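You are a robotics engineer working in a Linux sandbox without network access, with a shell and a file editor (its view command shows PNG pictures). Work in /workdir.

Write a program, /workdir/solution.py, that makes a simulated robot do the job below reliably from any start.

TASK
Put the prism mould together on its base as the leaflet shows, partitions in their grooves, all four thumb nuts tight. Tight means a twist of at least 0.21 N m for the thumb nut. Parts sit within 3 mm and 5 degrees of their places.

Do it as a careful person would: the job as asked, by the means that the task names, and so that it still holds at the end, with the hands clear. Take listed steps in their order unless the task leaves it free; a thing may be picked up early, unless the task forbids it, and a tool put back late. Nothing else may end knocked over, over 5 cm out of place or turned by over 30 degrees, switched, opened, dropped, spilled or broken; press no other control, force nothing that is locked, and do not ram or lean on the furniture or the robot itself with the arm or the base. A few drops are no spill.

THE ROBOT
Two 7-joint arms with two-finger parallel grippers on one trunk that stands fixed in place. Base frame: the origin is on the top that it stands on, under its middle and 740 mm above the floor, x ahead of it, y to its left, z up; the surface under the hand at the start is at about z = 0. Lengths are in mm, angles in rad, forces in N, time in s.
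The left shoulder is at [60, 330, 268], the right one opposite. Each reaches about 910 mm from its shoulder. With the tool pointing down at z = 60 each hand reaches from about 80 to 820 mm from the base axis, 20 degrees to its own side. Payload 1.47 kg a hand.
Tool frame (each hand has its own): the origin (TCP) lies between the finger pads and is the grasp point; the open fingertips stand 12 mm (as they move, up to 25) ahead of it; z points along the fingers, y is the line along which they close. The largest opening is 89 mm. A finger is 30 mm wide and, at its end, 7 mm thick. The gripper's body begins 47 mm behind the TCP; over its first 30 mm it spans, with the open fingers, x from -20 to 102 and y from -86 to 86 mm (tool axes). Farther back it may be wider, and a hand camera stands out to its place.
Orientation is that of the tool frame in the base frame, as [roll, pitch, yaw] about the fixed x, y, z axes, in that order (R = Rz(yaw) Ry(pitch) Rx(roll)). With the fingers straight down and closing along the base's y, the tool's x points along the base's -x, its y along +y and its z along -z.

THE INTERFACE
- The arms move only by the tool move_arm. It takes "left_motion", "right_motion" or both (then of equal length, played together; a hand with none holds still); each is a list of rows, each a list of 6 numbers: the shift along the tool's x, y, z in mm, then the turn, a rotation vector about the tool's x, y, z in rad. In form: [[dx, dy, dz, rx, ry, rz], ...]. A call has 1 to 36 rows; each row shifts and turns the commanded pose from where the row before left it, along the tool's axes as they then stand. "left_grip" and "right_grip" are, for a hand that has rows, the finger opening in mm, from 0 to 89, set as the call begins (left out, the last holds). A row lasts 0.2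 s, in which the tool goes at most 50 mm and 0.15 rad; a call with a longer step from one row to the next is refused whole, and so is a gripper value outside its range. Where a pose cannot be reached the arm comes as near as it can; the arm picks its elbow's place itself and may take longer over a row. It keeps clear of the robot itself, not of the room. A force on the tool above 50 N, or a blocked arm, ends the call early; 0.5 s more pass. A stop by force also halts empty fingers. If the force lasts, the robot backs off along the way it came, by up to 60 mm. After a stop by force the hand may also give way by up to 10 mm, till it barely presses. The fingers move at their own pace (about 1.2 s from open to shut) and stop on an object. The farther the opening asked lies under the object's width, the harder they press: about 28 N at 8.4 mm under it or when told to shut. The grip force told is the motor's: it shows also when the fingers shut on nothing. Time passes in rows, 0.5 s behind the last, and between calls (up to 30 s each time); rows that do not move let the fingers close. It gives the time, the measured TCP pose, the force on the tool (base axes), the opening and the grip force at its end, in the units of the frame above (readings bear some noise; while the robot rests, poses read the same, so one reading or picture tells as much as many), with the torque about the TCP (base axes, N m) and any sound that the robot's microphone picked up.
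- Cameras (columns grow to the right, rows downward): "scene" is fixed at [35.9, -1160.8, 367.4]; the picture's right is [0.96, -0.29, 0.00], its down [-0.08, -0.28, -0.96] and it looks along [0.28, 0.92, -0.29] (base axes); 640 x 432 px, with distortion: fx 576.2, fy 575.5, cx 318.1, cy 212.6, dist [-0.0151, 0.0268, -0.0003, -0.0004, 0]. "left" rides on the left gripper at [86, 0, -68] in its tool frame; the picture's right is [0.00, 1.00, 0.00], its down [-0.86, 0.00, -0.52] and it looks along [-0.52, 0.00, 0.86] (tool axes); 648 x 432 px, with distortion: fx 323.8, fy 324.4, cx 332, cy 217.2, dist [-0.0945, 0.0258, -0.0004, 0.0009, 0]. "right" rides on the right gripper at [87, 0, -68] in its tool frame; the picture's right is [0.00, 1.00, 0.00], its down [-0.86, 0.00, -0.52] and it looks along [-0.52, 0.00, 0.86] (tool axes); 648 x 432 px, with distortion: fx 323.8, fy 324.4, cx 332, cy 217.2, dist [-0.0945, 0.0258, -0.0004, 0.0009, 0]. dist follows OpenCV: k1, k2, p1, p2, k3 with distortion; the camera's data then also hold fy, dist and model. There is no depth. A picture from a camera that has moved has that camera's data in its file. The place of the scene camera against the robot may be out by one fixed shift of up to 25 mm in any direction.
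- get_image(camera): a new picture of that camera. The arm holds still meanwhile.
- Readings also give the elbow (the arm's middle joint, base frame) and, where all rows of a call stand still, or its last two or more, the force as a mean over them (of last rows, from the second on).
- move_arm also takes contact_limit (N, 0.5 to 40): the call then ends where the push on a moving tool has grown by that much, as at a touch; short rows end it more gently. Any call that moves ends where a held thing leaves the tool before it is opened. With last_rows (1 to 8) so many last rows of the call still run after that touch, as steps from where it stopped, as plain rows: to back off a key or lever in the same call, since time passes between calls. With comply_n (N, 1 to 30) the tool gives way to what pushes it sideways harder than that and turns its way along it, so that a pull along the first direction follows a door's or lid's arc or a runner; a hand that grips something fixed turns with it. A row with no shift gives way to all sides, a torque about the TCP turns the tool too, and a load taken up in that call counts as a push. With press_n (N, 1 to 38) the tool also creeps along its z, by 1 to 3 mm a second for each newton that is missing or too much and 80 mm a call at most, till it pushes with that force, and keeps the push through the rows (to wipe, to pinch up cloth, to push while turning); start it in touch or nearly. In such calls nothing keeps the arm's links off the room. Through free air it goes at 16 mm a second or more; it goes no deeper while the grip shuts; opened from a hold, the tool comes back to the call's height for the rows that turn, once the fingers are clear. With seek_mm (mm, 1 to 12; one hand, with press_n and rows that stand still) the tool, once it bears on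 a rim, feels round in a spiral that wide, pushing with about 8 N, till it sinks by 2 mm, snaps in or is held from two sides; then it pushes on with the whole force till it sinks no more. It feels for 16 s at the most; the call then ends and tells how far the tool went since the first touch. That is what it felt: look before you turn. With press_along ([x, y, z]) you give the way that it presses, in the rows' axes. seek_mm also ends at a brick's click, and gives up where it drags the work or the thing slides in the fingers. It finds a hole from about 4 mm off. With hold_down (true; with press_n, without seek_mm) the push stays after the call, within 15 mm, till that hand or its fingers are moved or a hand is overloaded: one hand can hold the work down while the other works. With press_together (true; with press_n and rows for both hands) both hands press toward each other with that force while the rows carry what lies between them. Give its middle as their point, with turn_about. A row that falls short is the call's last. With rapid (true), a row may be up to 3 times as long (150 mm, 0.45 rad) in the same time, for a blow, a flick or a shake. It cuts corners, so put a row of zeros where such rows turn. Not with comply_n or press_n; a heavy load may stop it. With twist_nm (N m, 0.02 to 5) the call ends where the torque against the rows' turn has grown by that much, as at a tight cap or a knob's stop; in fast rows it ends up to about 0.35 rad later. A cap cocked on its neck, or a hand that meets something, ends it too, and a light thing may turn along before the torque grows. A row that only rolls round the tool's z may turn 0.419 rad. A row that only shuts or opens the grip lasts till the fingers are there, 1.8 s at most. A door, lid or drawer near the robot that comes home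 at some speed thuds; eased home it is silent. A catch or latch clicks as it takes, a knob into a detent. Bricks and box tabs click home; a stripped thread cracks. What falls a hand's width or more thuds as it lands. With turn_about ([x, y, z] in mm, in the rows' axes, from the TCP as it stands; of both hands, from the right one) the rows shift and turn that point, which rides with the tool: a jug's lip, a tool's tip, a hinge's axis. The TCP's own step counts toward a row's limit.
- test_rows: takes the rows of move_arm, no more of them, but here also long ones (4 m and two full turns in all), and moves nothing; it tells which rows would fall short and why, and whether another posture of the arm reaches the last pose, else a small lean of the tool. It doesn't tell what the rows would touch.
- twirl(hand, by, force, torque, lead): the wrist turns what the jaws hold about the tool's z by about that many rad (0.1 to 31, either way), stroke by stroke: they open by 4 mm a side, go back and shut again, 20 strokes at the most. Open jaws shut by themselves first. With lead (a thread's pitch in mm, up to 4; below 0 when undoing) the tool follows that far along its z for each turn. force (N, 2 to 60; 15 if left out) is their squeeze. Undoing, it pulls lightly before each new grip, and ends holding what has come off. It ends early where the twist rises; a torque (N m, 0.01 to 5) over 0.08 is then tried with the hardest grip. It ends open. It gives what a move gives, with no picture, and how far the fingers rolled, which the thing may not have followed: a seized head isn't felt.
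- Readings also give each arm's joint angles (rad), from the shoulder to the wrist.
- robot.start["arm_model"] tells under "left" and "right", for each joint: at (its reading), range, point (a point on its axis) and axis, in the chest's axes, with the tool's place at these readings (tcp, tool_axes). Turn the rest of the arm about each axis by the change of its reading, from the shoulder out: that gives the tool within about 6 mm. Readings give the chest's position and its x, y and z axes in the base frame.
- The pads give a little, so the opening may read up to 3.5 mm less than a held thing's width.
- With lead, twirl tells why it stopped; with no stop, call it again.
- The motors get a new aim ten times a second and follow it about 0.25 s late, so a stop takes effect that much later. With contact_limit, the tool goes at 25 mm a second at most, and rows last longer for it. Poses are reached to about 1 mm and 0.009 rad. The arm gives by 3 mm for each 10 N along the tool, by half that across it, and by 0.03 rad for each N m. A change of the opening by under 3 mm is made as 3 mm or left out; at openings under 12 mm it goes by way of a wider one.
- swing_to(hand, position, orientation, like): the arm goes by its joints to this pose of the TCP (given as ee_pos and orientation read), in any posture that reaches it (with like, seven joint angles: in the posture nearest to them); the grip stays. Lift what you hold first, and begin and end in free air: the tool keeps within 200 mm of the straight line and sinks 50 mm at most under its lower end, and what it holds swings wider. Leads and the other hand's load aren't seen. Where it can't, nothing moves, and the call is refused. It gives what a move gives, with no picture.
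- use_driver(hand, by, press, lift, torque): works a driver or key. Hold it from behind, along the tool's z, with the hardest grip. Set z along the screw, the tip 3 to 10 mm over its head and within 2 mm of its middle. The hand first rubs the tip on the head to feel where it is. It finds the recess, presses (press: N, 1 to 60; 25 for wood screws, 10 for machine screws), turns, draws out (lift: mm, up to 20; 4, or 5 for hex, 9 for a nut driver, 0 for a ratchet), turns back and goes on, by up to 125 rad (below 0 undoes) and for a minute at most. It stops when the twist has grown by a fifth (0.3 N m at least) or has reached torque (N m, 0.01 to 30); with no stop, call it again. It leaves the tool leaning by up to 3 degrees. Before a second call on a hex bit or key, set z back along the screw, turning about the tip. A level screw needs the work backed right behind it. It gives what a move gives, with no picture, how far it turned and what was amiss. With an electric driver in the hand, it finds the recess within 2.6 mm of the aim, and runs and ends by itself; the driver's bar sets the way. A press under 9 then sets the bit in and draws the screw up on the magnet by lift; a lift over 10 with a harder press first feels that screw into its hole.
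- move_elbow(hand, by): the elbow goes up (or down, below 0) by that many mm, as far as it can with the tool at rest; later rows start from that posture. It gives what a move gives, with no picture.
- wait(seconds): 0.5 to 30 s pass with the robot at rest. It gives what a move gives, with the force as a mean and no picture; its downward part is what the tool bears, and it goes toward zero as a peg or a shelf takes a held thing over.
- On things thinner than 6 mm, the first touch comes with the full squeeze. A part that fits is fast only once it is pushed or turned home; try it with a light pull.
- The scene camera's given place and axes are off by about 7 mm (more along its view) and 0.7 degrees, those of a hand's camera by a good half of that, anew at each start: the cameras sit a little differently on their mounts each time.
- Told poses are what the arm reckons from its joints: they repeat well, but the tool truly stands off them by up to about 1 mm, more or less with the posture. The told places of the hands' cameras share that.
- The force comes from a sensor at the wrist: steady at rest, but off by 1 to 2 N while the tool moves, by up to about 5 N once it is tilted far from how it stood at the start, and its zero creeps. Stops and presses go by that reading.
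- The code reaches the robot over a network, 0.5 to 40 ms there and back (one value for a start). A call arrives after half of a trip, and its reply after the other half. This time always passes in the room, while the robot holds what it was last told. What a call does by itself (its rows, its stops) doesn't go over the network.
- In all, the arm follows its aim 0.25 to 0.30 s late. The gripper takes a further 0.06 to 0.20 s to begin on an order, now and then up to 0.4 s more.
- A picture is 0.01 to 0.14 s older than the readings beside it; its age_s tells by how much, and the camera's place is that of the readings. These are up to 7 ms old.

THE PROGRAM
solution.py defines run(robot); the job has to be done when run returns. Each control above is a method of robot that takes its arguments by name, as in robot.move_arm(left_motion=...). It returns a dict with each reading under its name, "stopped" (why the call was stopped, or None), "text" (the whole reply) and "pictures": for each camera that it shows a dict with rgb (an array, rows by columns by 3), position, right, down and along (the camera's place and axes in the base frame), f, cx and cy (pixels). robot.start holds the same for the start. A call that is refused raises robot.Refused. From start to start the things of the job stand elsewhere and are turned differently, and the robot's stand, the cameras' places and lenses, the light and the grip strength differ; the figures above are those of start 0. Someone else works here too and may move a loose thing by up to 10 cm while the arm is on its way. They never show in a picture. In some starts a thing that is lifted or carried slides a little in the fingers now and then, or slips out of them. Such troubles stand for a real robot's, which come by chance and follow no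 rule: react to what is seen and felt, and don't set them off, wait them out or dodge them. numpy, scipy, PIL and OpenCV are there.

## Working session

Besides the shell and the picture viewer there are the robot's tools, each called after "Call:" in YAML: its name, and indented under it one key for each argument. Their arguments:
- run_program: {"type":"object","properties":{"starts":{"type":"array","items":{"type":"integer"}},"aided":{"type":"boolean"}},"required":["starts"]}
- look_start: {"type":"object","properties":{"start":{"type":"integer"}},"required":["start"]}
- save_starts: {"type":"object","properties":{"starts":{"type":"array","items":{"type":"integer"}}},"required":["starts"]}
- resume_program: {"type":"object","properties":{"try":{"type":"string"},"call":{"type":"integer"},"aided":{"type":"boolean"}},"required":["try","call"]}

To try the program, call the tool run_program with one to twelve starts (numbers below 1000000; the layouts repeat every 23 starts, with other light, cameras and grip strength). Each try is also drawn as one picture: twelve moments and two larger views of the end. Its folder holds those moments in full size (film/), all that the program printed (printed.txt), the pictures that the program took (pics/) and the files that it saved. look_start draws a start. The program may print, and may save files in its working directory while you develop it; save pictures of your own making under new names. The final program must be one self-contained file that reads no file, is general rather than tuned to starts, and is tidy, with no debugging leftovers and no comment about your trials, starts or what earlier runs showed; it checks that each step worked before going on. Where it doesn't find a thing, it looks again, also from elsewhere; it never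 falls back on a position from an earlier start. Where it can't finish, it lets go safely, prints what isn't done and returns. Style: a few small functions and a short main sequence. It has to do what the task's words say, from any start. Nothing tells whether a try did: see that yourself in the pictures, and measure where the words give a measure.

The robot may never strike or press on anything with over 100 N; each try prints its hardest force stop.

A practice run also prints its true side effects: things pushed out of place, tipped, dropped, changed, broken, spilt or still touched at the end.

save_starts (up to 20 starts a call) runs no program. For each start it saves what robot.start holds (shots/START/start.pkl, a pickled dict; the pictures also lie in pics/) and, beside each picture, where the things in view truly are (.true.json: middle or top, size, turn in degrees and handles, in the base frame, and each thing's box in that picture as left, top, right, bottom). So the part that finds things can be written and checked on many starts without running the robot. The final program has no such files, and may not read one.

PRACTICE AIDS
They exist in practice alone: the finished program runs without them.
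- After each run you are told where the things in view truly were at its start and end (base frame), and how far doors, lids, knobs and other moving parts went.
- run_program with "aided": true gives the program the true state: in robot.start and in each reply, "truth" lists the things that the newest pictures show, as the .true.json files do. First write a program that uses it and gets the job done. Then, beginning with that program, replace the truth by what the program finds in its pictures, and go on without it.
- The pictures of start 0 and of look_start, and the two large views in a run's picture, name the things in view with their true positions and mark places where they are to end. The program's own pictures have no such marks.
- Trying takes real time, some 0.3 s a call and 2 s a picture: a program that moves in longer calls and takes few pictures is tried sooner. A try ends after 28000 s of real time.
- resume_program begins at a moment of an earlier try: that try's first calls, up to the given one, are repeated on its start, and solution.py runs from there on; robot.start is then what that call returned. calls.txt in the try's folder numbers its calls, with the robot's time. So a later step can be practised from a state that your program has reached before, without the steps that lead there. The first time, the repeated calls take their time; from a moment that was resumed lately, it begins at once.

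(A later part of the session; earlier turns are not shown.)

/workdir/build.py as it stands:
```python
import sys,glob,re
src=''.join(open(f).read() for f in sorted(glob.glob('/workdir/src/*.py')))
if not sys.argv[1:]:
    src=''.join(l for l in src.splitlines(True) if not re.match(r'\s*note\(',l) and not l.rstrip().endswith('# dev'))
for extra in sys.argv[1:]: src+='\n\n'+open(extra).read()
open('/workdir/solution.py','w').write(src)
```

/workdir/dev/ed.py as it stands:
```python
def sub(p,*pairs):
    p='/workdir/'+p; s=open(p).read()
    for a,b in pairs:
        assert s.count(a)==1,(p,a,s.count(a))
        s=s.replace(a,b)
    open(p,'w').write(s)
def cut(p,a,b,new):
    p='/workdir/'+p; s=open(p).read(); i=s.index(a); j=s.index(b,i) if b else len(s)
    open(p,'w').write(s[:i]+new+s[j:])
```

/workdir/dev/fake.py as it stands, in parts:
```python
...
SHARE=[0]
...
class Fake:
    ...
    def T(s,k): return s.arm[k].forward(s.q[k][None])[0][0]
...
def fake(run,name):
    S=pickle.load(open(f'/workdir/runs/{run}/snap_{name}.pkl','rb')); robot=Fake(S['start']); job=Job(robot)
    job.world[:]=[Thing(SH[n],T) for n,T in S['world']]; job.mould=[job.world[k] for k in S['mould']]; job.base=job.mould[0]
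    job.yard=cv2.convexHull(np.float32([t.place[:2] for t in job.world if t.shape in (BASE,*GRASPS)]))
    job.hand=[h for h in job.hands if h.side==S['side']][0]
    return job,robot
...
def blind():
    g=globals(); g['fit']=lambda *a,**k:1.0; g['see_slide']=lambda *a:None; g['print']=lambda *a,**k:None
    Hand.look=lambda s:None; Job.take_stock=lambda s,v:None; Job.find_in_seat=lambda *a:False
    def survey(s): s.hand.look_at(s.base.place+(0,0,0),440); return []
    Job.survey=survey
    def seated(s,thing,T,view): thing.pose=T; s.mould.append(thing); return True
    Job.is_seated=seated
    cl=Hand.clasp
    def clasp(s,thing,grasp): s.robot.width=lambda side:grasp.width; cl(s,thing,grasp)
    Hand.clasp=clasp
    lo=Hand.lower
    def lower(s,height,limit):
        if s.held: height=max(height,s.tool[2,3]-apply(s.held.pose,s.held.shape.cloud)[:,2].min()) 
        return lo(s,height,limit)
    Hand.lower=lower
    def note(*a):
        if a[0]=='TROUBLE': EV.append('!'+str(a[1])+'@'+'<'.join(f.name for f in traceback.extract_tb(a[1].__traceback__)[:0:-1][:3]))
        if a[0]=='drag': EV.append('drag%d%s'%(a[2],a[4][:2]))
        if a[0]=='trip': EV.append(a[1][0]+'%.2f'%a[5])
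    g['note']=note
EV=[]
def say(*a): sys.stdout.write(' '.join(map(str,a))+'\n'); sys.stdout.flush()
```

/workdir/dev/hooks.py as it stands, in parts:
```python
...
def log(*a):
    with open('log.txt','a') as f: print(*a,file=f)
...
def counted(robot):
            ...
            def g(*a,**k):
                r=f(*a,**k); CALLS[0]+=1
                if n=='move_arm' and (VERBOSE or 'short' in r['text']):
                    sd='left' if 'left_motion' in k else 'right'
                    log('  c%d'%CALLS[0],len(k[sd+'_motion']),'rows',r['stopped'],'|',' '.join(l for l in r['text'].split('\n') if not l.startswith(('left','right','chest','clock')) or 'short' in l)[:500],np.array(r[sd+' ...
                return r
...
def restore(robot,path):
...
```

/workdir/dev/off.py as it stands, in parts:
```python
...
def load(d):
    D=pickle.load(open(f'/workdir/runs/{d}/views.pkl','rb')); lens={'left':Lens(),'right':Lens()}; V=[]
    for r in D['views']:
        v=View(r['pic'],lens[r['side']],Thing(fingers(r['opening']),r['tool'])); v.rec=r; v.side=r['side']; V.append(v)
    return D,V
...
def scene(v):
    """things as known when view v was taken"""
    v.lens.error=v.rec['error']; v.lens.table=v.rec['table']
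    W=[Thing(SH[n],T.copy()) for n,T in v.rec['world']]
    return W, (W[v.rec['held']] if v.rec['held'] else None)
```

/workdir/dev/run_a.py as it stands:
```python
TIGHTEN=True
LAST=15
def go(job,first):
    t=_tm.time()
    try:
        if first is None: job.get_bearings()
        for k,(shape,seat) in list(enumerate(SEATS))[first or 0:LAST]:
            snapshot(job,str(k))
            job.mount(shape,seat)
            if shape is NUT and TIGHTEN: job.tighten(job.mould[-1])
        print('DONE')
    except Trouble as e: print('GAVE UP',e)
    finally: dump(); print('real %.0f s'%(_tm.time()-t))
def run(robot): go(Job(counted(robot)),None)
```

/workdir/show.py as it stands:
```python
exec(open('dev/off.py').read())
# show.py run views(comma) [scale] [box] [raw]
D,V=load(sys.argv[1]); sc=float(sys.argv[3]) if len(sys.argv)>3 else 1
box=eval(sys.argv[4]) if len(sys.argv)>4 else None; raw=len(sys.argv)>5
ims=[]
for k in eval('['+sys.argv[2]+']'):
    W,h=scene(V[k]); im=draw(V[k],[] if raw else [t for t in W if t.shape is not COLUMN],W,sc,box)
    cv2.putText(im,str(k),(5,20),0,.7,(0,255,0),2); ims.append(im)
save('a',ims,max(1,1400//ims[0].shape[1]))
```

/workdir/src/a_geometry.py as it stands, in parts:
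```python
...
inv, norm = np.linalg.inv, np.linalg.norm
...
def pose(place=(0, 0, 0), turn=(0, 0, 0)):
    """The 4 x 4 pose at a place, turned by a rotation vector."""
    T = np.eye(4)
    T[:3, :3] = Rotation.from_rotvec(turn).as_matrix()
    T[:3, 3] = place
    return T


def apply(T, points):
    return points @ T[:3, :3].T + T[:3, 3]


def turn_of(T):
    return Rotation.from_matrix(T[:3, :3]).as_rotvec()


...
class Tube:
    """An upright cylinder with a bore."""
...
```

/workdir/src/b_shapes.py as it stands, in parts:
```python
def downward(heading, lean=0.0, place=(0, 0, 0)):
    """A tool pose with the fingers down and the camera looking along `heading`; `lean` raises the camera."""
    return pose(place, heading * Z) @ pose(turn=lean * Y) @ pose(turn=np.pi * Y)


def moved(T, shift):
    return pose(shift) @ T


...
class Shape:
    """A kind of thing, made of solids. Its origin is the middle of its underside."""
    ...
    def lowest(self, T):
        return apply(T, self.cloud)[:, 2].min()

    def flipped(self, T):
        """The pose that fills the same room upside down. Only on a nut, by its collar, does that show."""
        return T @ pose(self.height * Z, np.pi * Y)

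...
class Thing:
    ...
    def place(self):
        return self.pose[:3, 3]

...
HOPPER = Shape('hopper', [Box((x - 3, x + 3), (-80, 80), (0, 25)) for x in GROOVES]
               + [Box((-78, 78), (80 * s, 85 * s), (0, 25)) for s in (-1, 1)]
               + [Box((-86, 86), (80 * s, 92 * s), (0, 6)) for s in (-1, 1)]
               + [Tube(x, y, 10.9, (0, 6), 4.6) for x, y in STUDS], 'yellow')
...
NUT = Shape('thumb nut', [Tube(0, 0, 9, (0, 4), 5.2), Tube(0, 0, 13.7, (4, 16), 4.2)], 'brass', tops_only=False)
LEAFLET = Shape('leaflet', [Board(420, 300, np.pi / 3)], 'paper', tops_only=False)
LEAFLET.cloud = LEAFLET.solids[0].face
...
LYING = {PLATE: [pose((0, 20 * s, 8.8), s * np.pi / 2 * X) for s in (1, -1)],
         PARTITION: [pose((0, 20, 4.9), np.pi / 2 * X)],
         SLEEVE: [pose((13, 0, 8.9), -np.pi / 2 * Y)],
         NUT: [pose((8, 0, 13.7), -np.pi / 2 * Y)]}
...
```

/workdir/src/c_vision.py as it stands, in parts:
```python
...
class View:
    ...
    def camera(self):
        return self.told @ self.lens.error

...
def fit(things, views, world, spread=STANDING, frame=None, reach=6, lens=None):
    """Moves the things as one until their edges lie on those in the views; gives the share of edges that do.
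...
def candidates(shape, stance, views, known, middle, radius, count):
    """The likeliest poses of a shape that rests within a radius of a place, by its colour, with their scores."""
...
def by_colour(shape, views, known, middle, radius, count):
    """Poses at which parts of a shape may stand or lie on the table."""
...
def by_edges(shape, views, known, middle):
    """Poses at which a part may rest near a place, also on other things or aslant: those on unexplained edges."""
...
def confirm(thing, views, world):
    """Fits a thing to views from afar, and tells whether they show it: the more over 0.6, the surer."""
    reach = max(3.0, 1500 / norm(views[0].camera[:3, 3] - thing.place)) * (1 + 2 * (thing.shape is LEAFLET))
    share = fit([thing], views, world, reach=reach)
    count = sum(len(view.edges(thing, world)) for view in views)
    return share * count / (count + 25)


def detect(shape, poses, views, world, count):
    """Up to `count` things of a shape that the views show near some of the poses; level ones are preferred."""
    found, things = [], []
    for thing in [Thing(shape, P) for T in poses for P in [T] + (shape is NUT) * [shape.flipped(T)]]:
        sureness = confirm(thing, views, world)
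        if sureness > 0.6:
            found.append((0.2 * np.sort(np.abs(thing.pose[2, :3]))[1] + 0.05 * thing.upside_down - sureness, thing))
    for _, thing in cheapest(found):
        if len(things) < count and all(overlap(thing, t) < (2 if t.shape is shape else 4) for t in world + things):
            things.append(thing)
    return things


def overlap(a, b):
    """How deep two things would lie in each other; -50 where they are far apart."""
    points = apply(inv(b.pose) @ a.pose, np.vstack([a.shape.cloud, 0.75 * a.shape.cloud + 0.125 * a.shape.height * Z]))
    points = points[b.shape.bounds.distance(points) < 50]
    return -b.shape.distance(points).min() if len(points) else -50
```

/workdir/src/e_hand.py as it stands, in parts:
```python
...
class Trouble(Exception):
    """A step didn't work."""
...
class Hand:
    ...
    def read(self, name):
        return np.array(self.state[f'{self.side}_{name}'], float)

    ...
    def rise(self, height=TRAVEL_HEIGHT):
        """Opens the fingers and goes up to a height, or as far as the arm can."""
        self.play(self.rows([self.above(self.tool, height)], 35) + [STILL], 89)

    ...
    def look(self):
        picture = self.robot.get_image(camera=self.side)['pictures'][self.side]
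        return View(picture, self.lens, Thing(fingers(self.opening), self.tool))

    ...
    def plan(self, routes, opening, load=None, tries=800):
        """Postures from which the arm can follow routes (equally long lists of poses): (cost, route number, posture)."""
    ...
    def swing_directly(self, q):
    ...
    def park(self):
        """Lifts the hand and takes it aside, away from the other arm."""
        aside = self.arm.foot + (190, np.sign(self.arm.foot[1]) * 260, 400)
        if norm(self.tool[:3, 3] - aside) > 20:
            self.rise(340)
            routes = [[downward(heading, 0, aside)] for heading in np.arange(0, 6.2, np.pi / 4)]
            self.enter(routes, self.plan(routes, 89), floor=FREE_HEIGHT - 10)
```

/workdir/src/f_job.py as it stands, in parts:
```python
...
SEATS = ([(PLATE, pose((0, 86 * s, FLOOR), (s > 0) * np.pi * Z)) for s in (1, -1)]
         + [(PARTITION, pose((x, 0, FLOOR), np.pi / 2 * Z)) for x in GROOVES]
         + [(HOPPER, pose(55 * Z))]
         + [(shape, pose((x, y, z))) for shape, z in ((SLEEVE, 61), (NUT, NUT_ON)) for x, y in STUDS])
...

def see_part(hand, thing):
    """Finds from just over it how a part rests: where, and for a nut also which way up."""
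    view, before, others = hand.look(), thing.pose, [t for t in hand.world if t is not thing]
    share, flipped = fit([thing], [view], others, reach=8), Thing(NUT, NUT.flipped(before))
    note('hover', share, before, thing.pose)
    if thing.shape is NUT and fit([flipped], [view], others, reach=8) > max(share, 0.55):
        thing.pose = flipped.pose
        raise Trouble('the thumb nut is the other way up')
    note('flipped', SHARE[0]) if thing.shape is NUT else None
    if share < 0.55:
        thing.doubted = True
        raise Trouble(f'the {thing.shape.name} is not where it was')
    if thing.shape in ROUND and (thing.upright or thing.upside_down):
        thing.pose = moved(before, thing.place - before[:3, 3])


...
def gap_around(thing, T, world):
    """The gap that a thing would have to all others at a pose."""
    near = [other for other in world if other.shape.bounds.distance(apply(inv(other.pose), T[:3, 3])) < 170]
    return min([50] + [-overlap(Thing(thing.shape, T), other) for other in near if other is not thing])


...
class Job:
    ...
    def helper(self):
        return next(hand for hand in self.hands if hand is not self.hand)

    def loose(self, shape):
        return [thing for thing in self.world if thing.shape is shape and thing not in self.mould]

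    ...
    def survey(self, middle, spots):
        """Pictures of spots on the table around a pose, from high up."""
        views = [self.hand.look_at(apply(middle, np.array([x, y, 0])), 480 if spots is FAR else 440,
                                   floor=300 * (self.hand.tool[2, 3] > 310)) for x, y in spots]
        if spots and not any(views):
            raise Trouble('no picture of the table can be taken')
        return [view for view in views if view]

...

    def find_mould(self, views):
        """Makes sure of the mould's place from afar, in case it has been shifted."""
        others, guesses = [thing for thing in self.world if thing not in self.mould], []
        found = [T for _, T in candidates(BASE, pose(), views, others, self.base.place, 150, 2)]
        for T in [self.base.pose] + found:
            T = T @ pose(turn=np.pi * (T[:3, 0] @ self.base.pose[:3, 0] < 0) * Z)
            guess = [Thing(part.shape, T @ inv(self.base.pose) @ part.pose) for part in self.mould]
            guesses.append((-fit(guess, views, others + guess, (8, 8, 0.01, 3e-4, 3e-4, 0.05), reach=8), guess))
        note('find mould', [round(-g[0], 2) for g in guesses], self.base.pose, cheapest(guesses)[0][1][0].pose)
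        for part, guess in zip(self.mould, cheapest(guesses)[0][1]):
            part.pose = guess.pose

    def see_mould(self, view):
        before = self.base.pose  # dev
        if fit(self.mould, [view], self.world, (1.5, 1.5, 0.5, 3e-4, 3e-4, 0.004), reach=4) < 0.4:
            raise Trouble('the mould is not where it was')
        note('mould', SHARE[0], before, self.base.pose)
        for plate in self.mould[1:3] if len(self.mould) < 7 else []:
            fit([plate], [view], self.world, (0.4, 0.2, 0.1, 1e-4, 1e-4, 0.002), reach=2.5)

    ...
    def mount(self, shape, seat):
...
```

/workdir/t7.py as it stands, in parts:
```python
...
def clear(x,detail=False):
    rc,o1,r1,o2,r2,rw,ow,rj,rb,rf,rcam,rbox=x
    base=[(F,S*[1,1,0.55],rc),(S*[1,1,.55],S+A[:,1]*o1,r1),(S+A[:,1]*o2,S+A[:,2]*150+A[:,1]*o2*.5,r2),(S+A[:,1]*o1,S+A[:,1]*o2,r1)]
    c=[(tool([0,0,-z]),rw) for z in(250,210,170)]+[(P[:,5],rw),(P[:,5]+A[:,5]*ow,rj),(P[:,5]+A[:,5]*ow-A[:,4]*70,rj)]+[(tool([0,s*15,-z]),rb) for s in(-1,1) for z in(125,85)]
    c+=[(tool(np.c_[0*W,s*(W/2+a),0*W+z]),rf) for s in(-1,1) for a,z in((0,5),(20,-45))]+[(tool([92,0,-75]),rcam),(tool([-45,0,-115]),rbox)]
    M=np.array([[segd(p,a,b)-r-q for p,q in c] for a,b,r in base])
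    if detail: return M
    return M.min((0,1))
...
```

```bash
cd /workdir && cat > t22.py <<'E'
exec(open('dev/fake.py').read())
def note(*a):
    if a[0]=='find mould': say(a[0],a[1],a[3][:3,3].round(1),turn_of(a[3])[2]*57.3)
for run,snap,vs in (('032_start109','4',range(31,37)),('032_start103','14',range(73,79)),('032_start104','0',range(14,20)),('032_start106','8',range(47,53))):
    job,robot=fake(run,snap); D,V=load(run); scene(V[vs[0]]); t=time.time()
    say(job.base.place,turn_of(job.base.pose)[2]*57.3); job.find_mould([V[k] for k in vs]); say('%.1f s'%(time.time()-t))
    if run=='032_start103':
        job,robot=fake(run,snap); job.mould[0].pose
        for t in job.mould: t.pose=pose((60,-50,0))@pose(job.base.place*0+(310,-370,0),0.3*Z)@pose((-310,370,0))@t.pose
        job.find_mould([V[k] for k in vs])
# nuts from afar
for d in sorted(glob.glob('runs/032_*')):
    run=d[5:]
    if not glob.glob(d+'/views.pkl'): continue
    D,V=load(run); W,_=scene(V[11]); known=[t for t in W if t.shape is not NUT]; base=W[3]
    out=[]
    for n in [t for t in W if t.shape is NUT]:
        out.append([confirm(Thing(NUT,P),V[1:7],known) for P in (n.pose,NUT.flipped(n.pose))])
    t=time.time(); f=detect(NUT,by_colour(NUT,V[1:7],known,base.place,660,4),V[1:7],known,4)
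    say(run,np.array(out).T.round(2).tolist().__repr__()[:0],np.array(out,float).T.round(2).tolist(),[int(round(x.pose[2,2])) for x in f],'%.1f'%(time.time()-t))
D,V=load('032_start103')
for vs,k in ((list(range(73,83)),83),(list(range(85,95)),95),(list(range(98,108)),108)):
    W,_=scene(V[k]); n=[t for t in W if t.shape is NUT and t.place[2]<50][0]; W.remove(n); views=[V[i] for i in vs]; P=pose(n.place*(1,1,0)-1.5*Z)
    f=detect(NUT,list(by_edges(NUT,views[6:],W,n.place))+list(by_colour(NUT,views,W,W[3].place,660,1)),views,W,1)
    say([confirm(Thing(NUT,P),vv,W) for vv in (views,views[:6]) for P in (P,NUT.flipped(P))],[(x.place,x.pose[2,:3]) for x in f])
E
python3 t22.py
```

```text
[ 310.13 -369.69   -1.89] 89.9299672997624
find mould [np.float32(0.33), np.float32(0.9)] [ 322.9 -352.7   -1.9] 97.84920498975727
1.1 s
[ 309.2  -369.18   -0.9 ] 89.82543714826642
find mould [np.float32(0.87), np.float32(0.23), np.float32(0.18)] [ 309.2 -368.5   -0.9] 89.84764321804805
3.0 s
find mould [np.float32(0.2), np.float32(0.2), np.float32(0.19)] [ 367.  -420.1   -0.9] 107.51383518672517
[ 309.93 -370.16   -1.43] 89.99243509413874
find mould [np.float32(0.88), np.float32(0.88), np.float32(0.31)] [ 310.1 -370.4   -1.4] 89.9699497060612
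0.7 s
[ 308.7  -270.4     0.32] 90.00284530882907
find mould [np.float32(0.86), np.float32(0.27), np.float32(0.17)] [ 309.6 -269.9    0.3] 90.05845494258388
2.5 s
032_start100  [[0.87, 0.82, 0.83, 0.69], [0.63, 0.52, 0.56, 0.54]] [1, 1, 1, 1] 6.7
032_start101  [[0.87, 0.84, 0.86, 0.64], [0.55, 0.54, 0.59, 0.49]] [1, 1, 1, 1] 6.9
032_start102  [[0.86, 0.82, 0.8, 0.67], [0.59, 0.51, 0.58, 0.52]] [1, 1, 1, 1] 5.9
032_start103  [[0.83, 0.86, 0.85, 0.69], [0.59, 0.62, 0.68, 0.52]] [1, 1, 1, 1] 6.1
032_start104  [[0.85, 0.85, 0.83, 0.71], [0.56, 0.53, 0.52, 0.56]] [1, 1, 1, 1] 5.6
032_start106  [] [1, 1, 1, 1] 6.3
032_start107  [[0.79, 0.88, 0.84, 0.66], [0.44, 0.67, 0.55, 0.52]] [1, 1, 1, 1] 6.8
032_start108  [[0.86, 0.81, 0.84, 0.67], [0.53, 0.59, 0.46, 0.48]] [1, 1, 1, 1] 5.7
032_start109  [[0.86, 0.87, 0.72, 0.69], [0.56, 0.51, 0.57, 0.54]] [1, 1, 1, 1] 6.2
032_start110  [[0.87, 0.83, 0.81, 0.72], [0.58, 0.59, 0.57, 0.58]] [1, 1, 1, 1] 6.4
032_start111  [[0.86, 0.83, 0.85, 0.82], [0.52, 0.53, 0.55, 0.47]] [1, 1, 1, 1] 5.8Traceback (most recent call last):
  File "/workdir/t22.py", line 25, in <module>
    say([confirm(Thing(NUT,P),vv,W) for vv in (views,views[:6]) for P in (P,NUT.flipped(P))],[(x.place,x.pose[2,:3]) for x in f])
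                                                                          ^
UnboundLocalError: cannot access local variable 'P' where it is not associated with a value
```

```bash
cd /workdir && python3 - <<'E'
exec(open('dev/ed.py').read())
cut('src/f_job.py',"    def find_mould(self","    def see_mould",'''    def find_mould(self, views):
        """Makes sure of the mould's place from afar, in case it has been shifted."""
        others, guesses = [thing for thing in self.world if thing not in self.mould], []
        top = next((part for part in self.mould if part.shape is HOPPER), self.base)
        for T in [top.pose] + [T for _, T in candidates(top.shape, pose(), views, others, top.place, 150, 2)]:
            T = T @ pose(turn=np.pi * (T[:3, 0] @ top.pose[:3, 0] < 0) * Z)
            guess = [Thing(part.shape, T @ inv(top.pose) @ part.pose) for part in self.mould]
            guesses.append((fit(guess, views, others + guess, (8, 8, 0.01, 3e-4, 3e-4, 0.05), reach=8), guess))
        share, best = max(guesses, key=lambda guess: guess[0])
        note('find mould', [round(g[0], 2) for g in guesses], self.base.pose, best[0].pose)
        if share < 0.45:
            raise Trouble('the mould was not found')
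        for part, guess in zip(self.mould, best):
            part.pose = guess.pose

''')
s=open('t22.py').read()
s=s.replace("for P in (P,NUT.flipped(P))],[(x","for Q in (P,NUT.flipped(P))],[(x").replace("confirm(Thing(NUT,P),vv,W)","confirm(Thing(NUT,Q),vv,W)").replace("sorted(glob.glob('runs/032_*'))","[]")
open('t22.py','w').write(s)
E
python3 t22.py
```

```text
[ 310.13 -369.69   -1.89] 89.9299672997624
find mould [np.float32(0.33), np.float32(0.9)] [ 322.9 -352.7   -1.9] 97.84920498975727
1.2 s
[ 309.2  -369.18   -0.9 ] 89.82543714826642
find mould [np.float32(0.87), np.float32(0.88)] [ 309.2 -368.5   -0.9] 89.84509774276496
2.5 s
find mould [np.float32(0.2), np.float32(0.88)] [ 309.2 -368.5   -0.9] 89.84489685455938
[ 309.93 -370.16   -1.43] 89.99243509413874
find mould [np.float32(0.88), np.float32(0.88), np.float32(0.31)] [ 310.1 -370.4   -1.4] 89.9699497060612
0.7 s
[ 308.7  -270.4     0.32] 90.00284530882907
find mould [np.float32(0.86), np.float32(0.86)] [ 309.8 -269.9    0.3] 90.05852942004114
2.2 s
[np.float32(0.80159426), np.float32(0.73523754), np.float32(0.7760643), np.float32(0.62526363)] [(array([ -59.67, -491.4 ,   -1.41]), array([0., 0., 1.]))]
[np.float32(0.67422664), np.float32(0.8107933), np.float32(0.6577158), np.float32(0.7989516)] [(array([ -60.03, -491.99,   -6.32]), array([-0.  ,  0.01,  1.  ]))]
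[np.float32(0.667298), np.float32(0.75176245), np.float32(0.78280544), np.float32(0.80002785)] [(array([ -62.05, -490.76,   -5.84]), array([0.04, 0.06, 1.  ]))]
```

```bash
cd /workdir && python3 - <<'E'
exec(open('dev/ed.py').read())
sub('src/c_vision.py',("            found.append((0.2 * np.sort(np.abs(thing.pose[2, :3]))[1] + 0.05 * thing.upside_down - sureness, thing))\n",
"""            tilt, sunk = np.sort(np.abs(thing.pose[2, :3]))[1], max(0, -2 - shape.lowest(thing.pose))
            found.append((0.2 * tilt + 0.04 * sunk - sureness, thing))
"""),("near some of the poses; level ones are preferred.","near some of the poses; those that rest level come first."))
E
cat > t22.py <<'E'
exec(open('dev/fake.py').read())
import re
R=[]
def note(*a):
    if a[0] in('hover','flipped'): R.append(round(float(a[1]),2))
_fit=fit
def fit(*a,**k): SHARE[0]=_fit(*a,**k); return SHARE[0]
class H: pass
def hover(V,k,W,thing):
    h=H(); h.look=lambda:V[k]; h.world=W+[thing]; R.clear()
    try: see_part(h,thing); r='ok'
    except Trouble as e: r=str(e)
    return r,list(R),round(float(SHARE[0]),2),thing.place.round(1)
D,V=load('032_start103')
for vs,k in ((list(range(73,83)),83),(list(range(85,95)),95),(list(range(98,108)),108)):
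    W,_=scene(V[k]); n=[t for t in W if t.shape is NUT and t.place[2]<50][0]; W.remove(n); views=[V[i] for i in vs]
    f=detect(NUT,list(by_edges(NUT,views[6:],W,n.place))+list(by_colour(NUT,views,W,W[3].place,660,1)),views,W,1)[0]
    say(f.place,f.pose[2,:3],hover(V,k,W,f),hover(V,k,W,f),hover(V,k,W,Thing(NUT,pose(n.place))))
for d in sorted(glob.glob('runs/032_*/views.pkl')+glob.glob('runs/027_*/views.pkl')):
    run=d.split('/')[1]; D,V=load(run); out=[]
    for l in open('runs/%s/log.txt'%run):
        if 'trip thumb' in l:
            k=int(re.match(r'\[v(\d+)',l).group(1))+1; W,_=scene(V[k]); n=min([t for t in W if t.shape is NUT],key=lambda t:norm(t.place-V[k].rec['tool'][:3,3])); W.remove(n)
            r=hover(V,k,W,n); out.append(r[1] if r[0]=='ok' else (k,r[0][14:],r[1],r[2]))
    say(run,out)
E
python3 t22.py
```

```text
[ -59.67 -491.4    -1.41] [0. 0. 1.] ('the thumb nut is the other way up', [0.58], 0.88, array([ -60.5, -492.5,   14.5])) ('ok', [0.89, 0.61], 0.61, array([ -60.5, -492.5,   14.4])) ('the thumb nut is the other way up', [0.6], 0.88, array([ -60.5, -492.5,   14.6]))
[ -59.82 -492.06   14.07] [ 0.  0. -1.] ('ok', [0.86, 0.78], 0.78, array([ -60.1, -492.1,   14.1])) ('ok', [0.85, 0.76], 0.76, array([ -60.1, -492.1,   14.2])) ('ok', [0.85, 0.71], 0.71, array([ -60.1, -492.1,   -5.8]))
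[ -61.52 -491.64   14.79] [ 0.  0. -1.] ('ok', [0.9, 0.66], 0.66, array([ -62.1, -491.4,   14.7])) ('ok', [0.9, 0.66], 0.66, array([ -62.1, -491.4,   14.6])) ('the thumb nut is the other way up', [0.78], 0.81, array([ -60.5, -492.9,   10.9]))
027_start10 [[0.91, 0.65]]
027_start12 [[0.9, 0.61], [0.89, 0.55]]
027_start15 []
027_start16 [[0.83, 0.59], [0.81, 0.58], [0.86, 0.57], [0.86, 0.5], [0.89, 0.55]]
027_start18 [[0.82, 0.47], [0.9, 0.55]]
027_start19 [[0.9, 0.41]]
027_start2 [[0.92, 0.52]]
027_start21 [[0.89, 0.5], [0.92, 0.48]]
027_start22 [[0.81, 0.52], [0.89, 0.45]]
027_start3 [[0.74, 0.59], [0.89, 0.46]]
032_start100 []
032_start101 [[0.79, 0.57], [0.75, 0.6], [0.86, 0.5], [0.93, 0.42]]
032_start102 [[0.94, 0.54], [0.94, 0.56], [0.9, 0.55], [0.93, 0.53]]
032_start103 [[0.84, 0.54], [0.88, 0.42], [0.93, 0.41], [0.93, 0.35], (83, 'is the other way up', [0.61], 0.89), [0.88, 0.68], [0.89, 0.82], (118, 'is the other way up', [0.72], 0.88)]
032_start104 [[0.9, 0.57], [0.86, 0.44], [0.94, 0.64], [0.89, 0.43]]
032_start106 [[0.93, 0.66], [0.79, 0.46], [0.93, 0.63], [0.85, 0.57]]
032_start107 [[0.79, 0.56], [0.93, 0.51], [0.88, 0.46], [0.9, 0.49]]
032_start108 [[0.83, 0.6], [0.85, 0.52], (66, 'is not where it was', [0.0, 0.0], 0.0), [0.83, 0.48]]
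032_start109 []
032_start110 [[0.9, 0.6], [0.96, 0.5], [0.91, 0.44], [0.9, 0.53]]
032_start111 [[0.93, 0.46]]
```

```bash
cd /workdir && cat > t22.py <<'E'
exec(open('dev/fake.py').read())
import re
C1=Shape('c',[Tube(0,0,9,(0,4),5.2)],tops_only=False); C2=Shape('c',[Tube(0,0,9,(0,4))],tops_only=False)
def test(V,k,W,P):
    n=Thing(NUT,P); s=fit([n],[V[k]],W,reach=8)
    T=n.pose@pose(20*Z,np.pi*Y) if apply(inv(n.pose),V[k].camera[:3,3])[2]>10 else n.pose
    r=[s]+[fit([Thing(C,T)],[V[k]],[],(1,1,.4,.002,.002,.002),reach=3) for C in (C1,C2,NUT)]
    return np.array(r,float).round(2)
D,V=load('032_start103')
for k in (83,95,108,118,143):
    W,_=scene(V[k]); n=min([t for t in W if t.shape is NUT],key=lambda t:norm(t.place-V[k].rec['tool'][:3,3])); W.remove(n)
    P=pose(n.place*(1,1,0)+Z*(-1.5 if n.place[2]<50 else n.place[2]))
    say(k,[test(V,k,W,Q).tolist() for Q in (P,moved(P,-4*Z),NUT.flipped(P))])
A=[]
for d in sorted(glob.glob('runs/032_*/views.pkl')+glob.glob('runs/027_*/views.pkl')):
    run=d.split('/')[1]; D,V=load(run); out=[]
    for l in open('runs/%s/log.txt'%run):
        if 'trip thumb' in l:
            k=int(re.match(r'\[v(\d+)',l).group(1))+1; W,_=scene(V[k]); n=min([t for t in W if t.shape is NUT],key=lambda t:norm(t.place-V[k].rec['tool'][:3,3])); W.remove(n)
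            if run!='032_start103' or k<80: A.append([test(V,k,W,n.pose),test(V,k,W,NUT.flipped(n.pose))])
A=np.array(A); say(len(A)); say(np.percentile(A,[0,50,90,100],axis=0))
E
python3 t22.py
```

```text
83 [[0.55, 0.94, 0.94, 0.7], [0.85, 0.86, 0.9, 0.89], [0.89, 0.87, 0.9, 0.89]]
95 [[0.76, 0.8, 0.73, 0.77], [0.86, 0.85, 0.87, 0.87], [0.86, 0.84, 0.87, 0.86]]
108 [[0.66, 0.87, 0.68, 0.67], [0.78, 0.89, 0.92, 0.9], [0.9, 0.88, 0.92, 0.9]]
118 [[0.69, 0.8, 0.67, 0.77], [0.82, 0.83, 0.87, 0.83], [0.83, 0.83, 0.87, 0.83]]
143 [[0.66, 0.77, 0.69, 0.77], [0.84, 0.85, 0.94, 0.84], [0.85, 0.84, 0.94, 0.85]]
51
[[[0.   0.   0.   0.  ]
  [0.   0.   0.   0.  ]]

 [[0.89 0.17 0.12 0.6 ]
  [0.52 0.18 0.12 0.53]]

 [[0.93 0.22 0.17 0.64]
  [0.6  0.23 0.21 0.61]]

 [[0.96 0.27 0.42 0.83]
  [0.66 0.32 0.39 0.67]]]
```

```bash
cd /workdir && python3 - <<'E'
exec(open('dev/ed.py').read())
sub('src/b_shapes.py',("LEAFLET = Shape(","COLLAR = Shape('collar', NUT.solids[:1], tops_only=False)\nLEAFLET = Shape("))
sub('src/c_vision.py',("def overlap(a, b):",'''def way_up_is_right(nut, view):
    """Whether the face of a nut that a close view shows has the collar, or lacks it, as its pose says."""
    top_shows = apply(inv(nut.pose), view.camera[:3, 3])[2] > 10
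    collar = Thing(COLLAR, nut.pose @ pose(20 * Z, np.pi * Y) if top_shows else nut.pose)
    return top_shows != (fit([collar], [view], [], (1, 1, 0.4, 0.002, 0.002, 0.002), reach=3) > 0.55)


def overlap(a, b):'''))
cut('src/f_job.py',"def see_part(hand","    if share < 0.55:",'''def see_part(hand, thing):
    """Finds from just over it how a part rests: where, and for a nut also which way up."""
    view, before = hand.look(), thing.pose
    share = fit([thing], [view], hand.world, reach=8)
    note('hover', share, before, thing.pose)
    if thing.shape is NUT and share > 0.3 and not way_up_is_right(thing, view):
        thing.pose = NUT.flipped(before)
        raise Trouble('the thumb nut is the other way up')
''')
sub('dev/fake.py',("g['see_slide']=lambda *a:None;","g['see_slide']=lambda *a:None; g['way_up_is_right']=lambda *a:True; Job.find_mould=lambda *a:None;"),
("    def survey(s): s.hand","    def survey(s,*a): s.hand"))
E
cat > t23.py <<'E'
# a nut upside down or on its rim at random places
exec(open('dev/fake.py').read())
rng=np.random.default_rng(int(sys.argv[1])); blind()
for trial in range(int(sys.argv[2])):
    run=rng.choice(['032_start103','032_start101','032_start106','032_start110']); k=int(rng.integers(11,15))
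    job,robot=fake(run,str(k)); EV.clear()
    job.yard=pickle.load(open(f'runs/{run}/snap_{k}.pkl','rb'))['yard']
    job.hand.swing_directly(job.hand.plan([[downward(0,0,job.base.place+300*Z)]],89)[0][2]); job.helper.park()
    nuts=job.loose(NUT); nut=nuts[0]
    for other in nuts[1:]: job.world.remove(other)
    while True:
        p=nut.place*(1,1,0)+np.r_[rng.normal(0,90,2),0]
        P=pose(p,rng.uniform(0,6.3)*Z)@(NUT.flipped(pose()) if trial%3 else LYING[NUT][0])
        if gap_around(nut,P,job.world)>1 and p[0]>-80: break
    nut.pose=P; t=time.time()
    try: job.mount(*SEATS[k]); r='ok'
    except Trouble as e: r='FAILED'
    say(run[4:],k,p[:2].round(),'inv' if trial%3 else 'rim',r,' '.join(EV),'%.0f'%(time.time()-t))
E
(timeout 560 python3 t23.py 1 14 > /tmp/a.txt 2>&1 &  timeout 560 python3 t23.py 2 14 > /tmp/b.txt 2>&1; wait); cut -c1-260 /tmp/a.txt /tmp/b.txt
```

```text
start101 13 [ 241. -614.] rim ok t-0.88 t0.00 11
start103 12 [ 104. -483.] inv ok t0.88 t-0.88 t-0.20 14
start106 13 [ 115. -612.] inv ok t0.88 t-0.88 t0.00 13
start110 12 [ 102. -592.] rim ok t-0.88 t-0.20 9
start110 11 [ 150. -638.] inv ok t0.88 t-0.88 t-0.20 13
start103 14 [  26. -415.] inv ok t0.88 t-0.88 t-0.20 16
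start101 13 [ 357. -743.] rim ok t-0.88 t0.00 11
start101 13 [ 225. -584.] inv ok t0.88 t-0.88 t0.00 14
start110 12 [ 132. -538.] inv ok t0.88 t-0.88 t-0.20 13
start103 13 [  58. -519.] rim ok t-0.94 t0.00 12
start106 13 [  92. -660.] inv ok t0.88 t-0.88 t0.00 13
start103 13 [  93. -508.] inv ok t0.88 t-0.88 t-0.20 15
start101 11 [ 211. -607.] rim ok t-0.94 t-0.20 12
start110 14 [ 109. -804.] inv ok t0.88 t-0.88 t0.00 17
start110 12 [  70. -585.] rim ok t-0.88 t-0.20 9
start101 13 [ 270. -673.] inv ok t0.88 t-0.88 t0.00 16
start106 12 [  39. -526.] inv ok t0.88 t-0.88 t-0.20 11
start106 12 [  18. -573.] rim ok t-0.88 t0.00 7
start110 14 [ 167. -765.] inv ok t0.88 t-0.88 t0.00 16
start101 12 [ 184. -614.] inv ok t0.88 t-0.88 t-0.20 13
start110 12 [ -39. -684.] rim ok t-0.88 t-0.20 9
start101 14 [ 181. -533.] inv ok t0.88 t-0.88 t0.00 14
start101 12 [ 151. -565.] inv ok t0.88 t-0.88 t-0.20 12
start103 12 [ -33. -485.] rim ok t-0.88 t-0.20 8
start110 13 [ 227. -774.] inv ok t0.88 t-0.88 t0.00 16
start106 13 [ -39. -600.] inv ok t0.88 t-0.88 t-0.20 12
start101 12 [ 141. -713.] rim ok t-0.88 t-0.20 9
start101 11 [ 116. -520.] inv ok t0.88 t-0.88 t-0.20 14
```

```bash
cd /workdir && cat > dev/run_t.py <<'E'
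def run(robot):
    job=restore(counted(robot),'/workdir/runs/032_start103/snap_14.pkl')
    job.hand.rise()
    go(job,14)
E
python3 build.py dev/hooks.py dev/run_a.py dev/run_t.py && python3 -c "import solution"; sed -n 700,706p runs/032_start103/calls.txt
```

```text
700 1071.7 s move_arm
701 1071.7 s get_image
702 1074.1 s move_arm
703 1074.1 s get_image
704 1075.1 s move_arm
705 1076.3 s move_arm
706 1077.6 s move_arm
```

Call:
resume_program:
  try: "runs/032_start103"
  call: 704

```text
start 103: the program ran to its end; ended at 1729 s after 430 calls; force stops 0; side effects: none; picture: runs/034_start103/film.png
truly, at the start (base frame, mm): grooved end plate middle [163.0, -89.0, 20.0], turned -93.0 degrees; grooved end plate middle [218.0, -71.0, 20.0], turned 88.0 degrees; mould partition middle [336.0, -42.0, 20.0], turned -98.0 degrees; mould partition middle [431.0, -89.0, 20.0], turned -86.0 degrees; mould partition middle [358.0, -137.0, 20.0], turned -85.0 degrees; mould partition middle [365.0, -212.0, 20.0], turned -93.0 degrees; filling hopper middle [339.0, -681.0, 13.0], turned -92.0 degrees; spacer sleeve middle [468.0, -597.0, 13.0], turned -120.0 degrees; spacer sleeve middle [555.0, -608.0, 13.0], turned -103.0 degrees; spacer sleeve middle [604.0, -666.0, 13.0], turned -94.0 degrees; spacer sleeve middle [492.0, -677.0, 13.0], turned -107.0 degrees; thumb nut middle [64.0, -435.0, 8.0], turned -89.0 degrees; thumb nut middle [143.0, -612.0, 8.0], turned -123.0 degrees; thumb nut middle [163.0, -671.0, 8.0], turned -72.0 degrees; thumb nut middle [169.0, -758.0, 8.0], turned -72.0 degrees; leaflet middle [565.0, -330.0, 133.0], turned -91.0 degrees
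truly, at the end (base frame, mm): grooved end plate middle [224.0, -370.0, 35.0], turned -90.0 degrees; grooved end plate middle [396.0, -370.0, 35.0], turned 90.0 degrees; mould partition middle [310.0, -295.0, 35.0], turned -90.0 degrees; mould partition middle [310.0, -344.0, 35.0], turned -90.0 degrees; mould partition middle [310.0, -395.0, 35.0], turned 90.0 degrees; mould partition middle [309.0, -445.0, 35.0], turned 90.0 degrees; filling hopper middle [310.0, -370.0, 68.0], turned -90.0 degrees; spacer sleeve middle [224.0, -273.0, 74.0], turned -83.0 degrees; spacer sleeve middle [397.0, -466.0, 74.0], turned -75.0 degrees; spacer sleeve middle [395.0, -274.0, 74.0], turned -64.0 degrees; thumb nut middle [396.0, -274.0, 95.0], turned -129.0 degrees; thumb nut middle [224.0, -274.0, 95.0], turned -40.0 degrees; thumb nut middle [224.0, -466.0, 95.0], turned -16.0 degrees; thumb nut middle [396.0, -466.0, 95.0], turned -14.0 degrees; leaflet middle [565.0, -330.0, 133.0], turned -91.0 degrees; mould base middle [310.0, -370.0, 51.0], turned -90.0 degrees
Setback: the thumb nut is not where it was.
Setback: the thumb nut is the other way up.
Setback: the thumb nut slipped out of the fingers.
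Setback: the thumb nut slipped out of the fingers.
DONE
real 1209 s
```

```bash
cd /workdir && grep -v "swing\|unwound" runs/034_start103/log.txt | sed -E "s/\('lea[^)]*\),? ?//; s/np.float32//g" | uniq | cut -c1-200; V=$(grep "hover\|held\|TROUBLE\|placed" runs/034_start103/log.txt | sed -E 's/\[v([0-9]+).*/\1/' | uniq | tr '\n' ','); echo $V; python3 show.py 034_start103 ${V%,} 0.53 None raw
```

```text
#### snapshot 14 call 694 clock 1077.2
[v-1 c697] trip thumb nut [  64. -434.   -2.] [ 396. -273.   93.] lean 0.20 cost 24.08
[v0 c699] hover 0.02 D[-1.55 -1.37 -0.01] r[ 0.  -0.  -0.2]
[v1 c700] TROUBLE the thumb nut is not where it was [  64. -451.   92.] 1087.70 
[v7 c723] find mould [(0.86), (0.86)] D[-0.01 -0.08  0.01] r[-0.1  0.4  1. ]
[v10 c733] stock [('thu', -59, -492, -2, array([0., 0., 1.]))]
[v10 c736] trip thumb nut [ -59. -492.   -2.] [ 396. -273.   93.] lean -0.20 cost 24.16
[v11 c738] hover 0.58 D[ 0.1   0.3  -0.17] r[-0.1  0.1  1.2]
[v12 c739] TROUBLE the thumb nut is the other way up [ -76. -500.   92.] 1160.80 
[v18 c761] find mould [(0.78), (0.78)] D[ 0.54 -1.46 -0.03] r[0.  0.  0.1]
[v18 c761] stock [('thu_', -60, -491, 14, array([ 0., -0., -1.]))]
[v18 c766] trip thumb nut [ -60. -491.   14.] [ 107. -591.   14.] lean 0.88 cost 14.98
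[v19 c768] hover 0.90 D[ 0.67 -1.16 -0.1 ] r[ 0.  -0.  -0.1]
[v19 c771] gripped 27.60 24.3 [-0.2 -0.6  0.2] D[-0.75  0.32  0.73] r[-0.6 -1.  -2.3]
[v20 c773] held 0.73 D[-0.08  0.22  0.01] r[-0.6 -1.  -2.3] 0.24 27.60
[v26 c801] find mould [(0.89), (0.89)] D[-0.11  0.54 -0.02] r[-0.  -0.1  0.9]
[v30 c813] stock [('thu_', 107, -570, 12, array([-1., -0., -0.]))]
[v30 c816] trip thumb nut [ 107. -570.   12.] [ 107. -570.    0.] lean -0.88 cost 9.66
[v31 c818] hover 0.91 D[ 0.12  0.07 -1.56] r[0.2 0.1 0. ]
[v31 c821] gripped 27.60 23.8 [-0.3 -0.4  0.9] D[-0.53 -0.85 -0.17] r[ 0.2  2.3 -0.7]
[v32 c823] held 0.83 D[ 0.13 -0.37  0.07] r[ 0.2  2.3 -0.8] -0.36 27.60
[v33 c825] TROUBLE the thumb nut slipped out of the fingers [ 134. -569.   92.] 1288.20 
[v39 c847] find mould [(0.79), (0.79)] D[ 0.31 -0.6  -0.03] r[-0.   0.3 -1.6]
[v43 c859] stock [('thu_', 146, -568, 14, array([ 0.,  0., -1.]))]
[v43 c862] trip thumb nut [ 146. -568.   14.] [ 154. -568.   14.] lean 0.88 cost 9.27
[v44 c864] hover 0.86 D[-0.1   0.48 -0.1 ] r[ 0.  -0.1  0. ]
[v44 c867] gripped 27.10 23.8 [-0.3 -1.1  0.6] D[ 0.26 -0.29  0.35] r[ 0.5  4.  -6.1]
[v45 c869] held 0.75 D[-0.47 -0.03 -0.05] r[ 0.5  4.  -6.1] -0.03 27.10
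[v46 c871] TROUBLE the thumb nut slipped out of the fingers [ 146. -573.  147.] 1359.60 
[v52 c893] find mould [(0.8), (0.8)] D[-0.28  0.01 -0.03] r[ 0.   0.2 -0.2]
[v56 c905] stock [('thu_', 33, -612, 14, array([ 0., -0., -1.]))]
[v56 c908] trip thumb nut [  33. -612.   14.] [ 116. -612.   14.] lean 0.88 cost 10.56
[v57 c910] hover 0.87 D[-0.57  0.95 -0.02] r[ 0.  -0.1 -0. ]
[v57 c913] gripped 27.10 24.1 [-0.8 -0.4  1. ] D[-0.25  0.13 -0.28] r[ 7.2  0.  -0.1]
[v58 c915] held 0.79 D[-0.16  0.28  0.09] r[ 7.2  0.1 -0.2] 0.14 27.10
[v64 c942] find mould [(0.76), (0.76)] D[ 0.14  0.04 -0.03] r[ 0.   0.1 -0.7]
[v64 c942] stock [('thu_', 118, -611, 12, array([-1., -0., -0.]))]
[v64 c946] trip thumb nut [ 118. -611.   12.] [ 118. -611.    0.] lean -0.88 cost 9.77
[v65 c948] hover 0.91 D[ 0.19 -1.24 -0.17] r[-7.3 -0.   0. ]
[v65 c951] gripped 26.80 23.9 [-0.3 -1.3 -0.1] D[ 0.47  0.26 -0.13] r[-2.9 -3.8 -1.6]
[v66 c953] held 0.79 D[-0.38  0.21 -0.15] r[-2.9 -3.9 -1.6] 0.31 26.80
[v72 c980] find mould [(0.81), (0.8)] D[ 0.11  0.37 -0.02] r[0.1 0.1 1.3]
[v72 c980] stock [('thu', 118, -610, -2, array([0., 0., 1.]))]
[v72 c984] trip thumb nut [ 118. -610.   -2.] [ 397. -272.   93.] lean 0.00 cost 20.69
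[v73 c986] hover 0.91 D[-0.36  1.11 -0.07] r[ 0.  -0.1  1.6]
[v73 c989] gripped 26.80 23.8 [-0.7 -0.6 -0.4] D[ 0.25  0.38 -0.62] r[ 0.1 -3.4 -2.6]
[v74 c991] held 0.90 D[-0.67  0.28  0.02] r[ 0.1 -3.3 -2.6] 0.27 26.80
[v75 c995] slide [(0.77), (0.18), (0.12), (0.11), (0.24)] D[ 0.02 -0.08 -0.08] r[-0.   0.1 -0. ]
[v75 c995] mould 0.82 D[-0.67  0.87 -1.37] r[-0.1 -0.1  0.7]
[v75 c998] aimed D[-0.17  0.34 -0.05] r[-1.6 -2.6  0.5] [-0.5 -0.8 -0.9] [ 0.13 -0.1   0.01]
[v75 c1001] level 2.50 False D[ 0.3  -0.31  2.45] r[-0.6 -2.6 -1.5] 4.40 [-2.4 -2.   3.5] [ 0.08 -0.05  0.  ]
[v75 c1004] level 5.50 False D[ 0.3  -0.9   2.15] r[-0.6 -0.6 -1.5] 2.80 [-2.5 -3.6  1.9] [ 0.07 -0.06  0.01]
[v75 c1007] felt [-0.02 -0.93  1.35] [-1.  -1.6 -0.2] [ 0.14 -0.06  0.02]
[v76 c1011] mould 0.89 D[ 0.31 -0.31 -0.29] r[-0.1 -0.1 -0.9]
[v76 c1011] placed [0.97 0.88 0.27] D[1.02 0.19 0.07] r[-0.1  0.1  0. ]
[v77 c1017] mould 0.91 D[-0.16  0.13 -0.21] r[-0.1 -0.   0.6]
[v77 c1119] snug [0.   0.05 0.1  0.13 0.04 0.16 0.13 0.27 0.16 0.34]
0,1,11,12,19,20,31,32,33,44,45,46,57,58,65,66,73,74,76,
```

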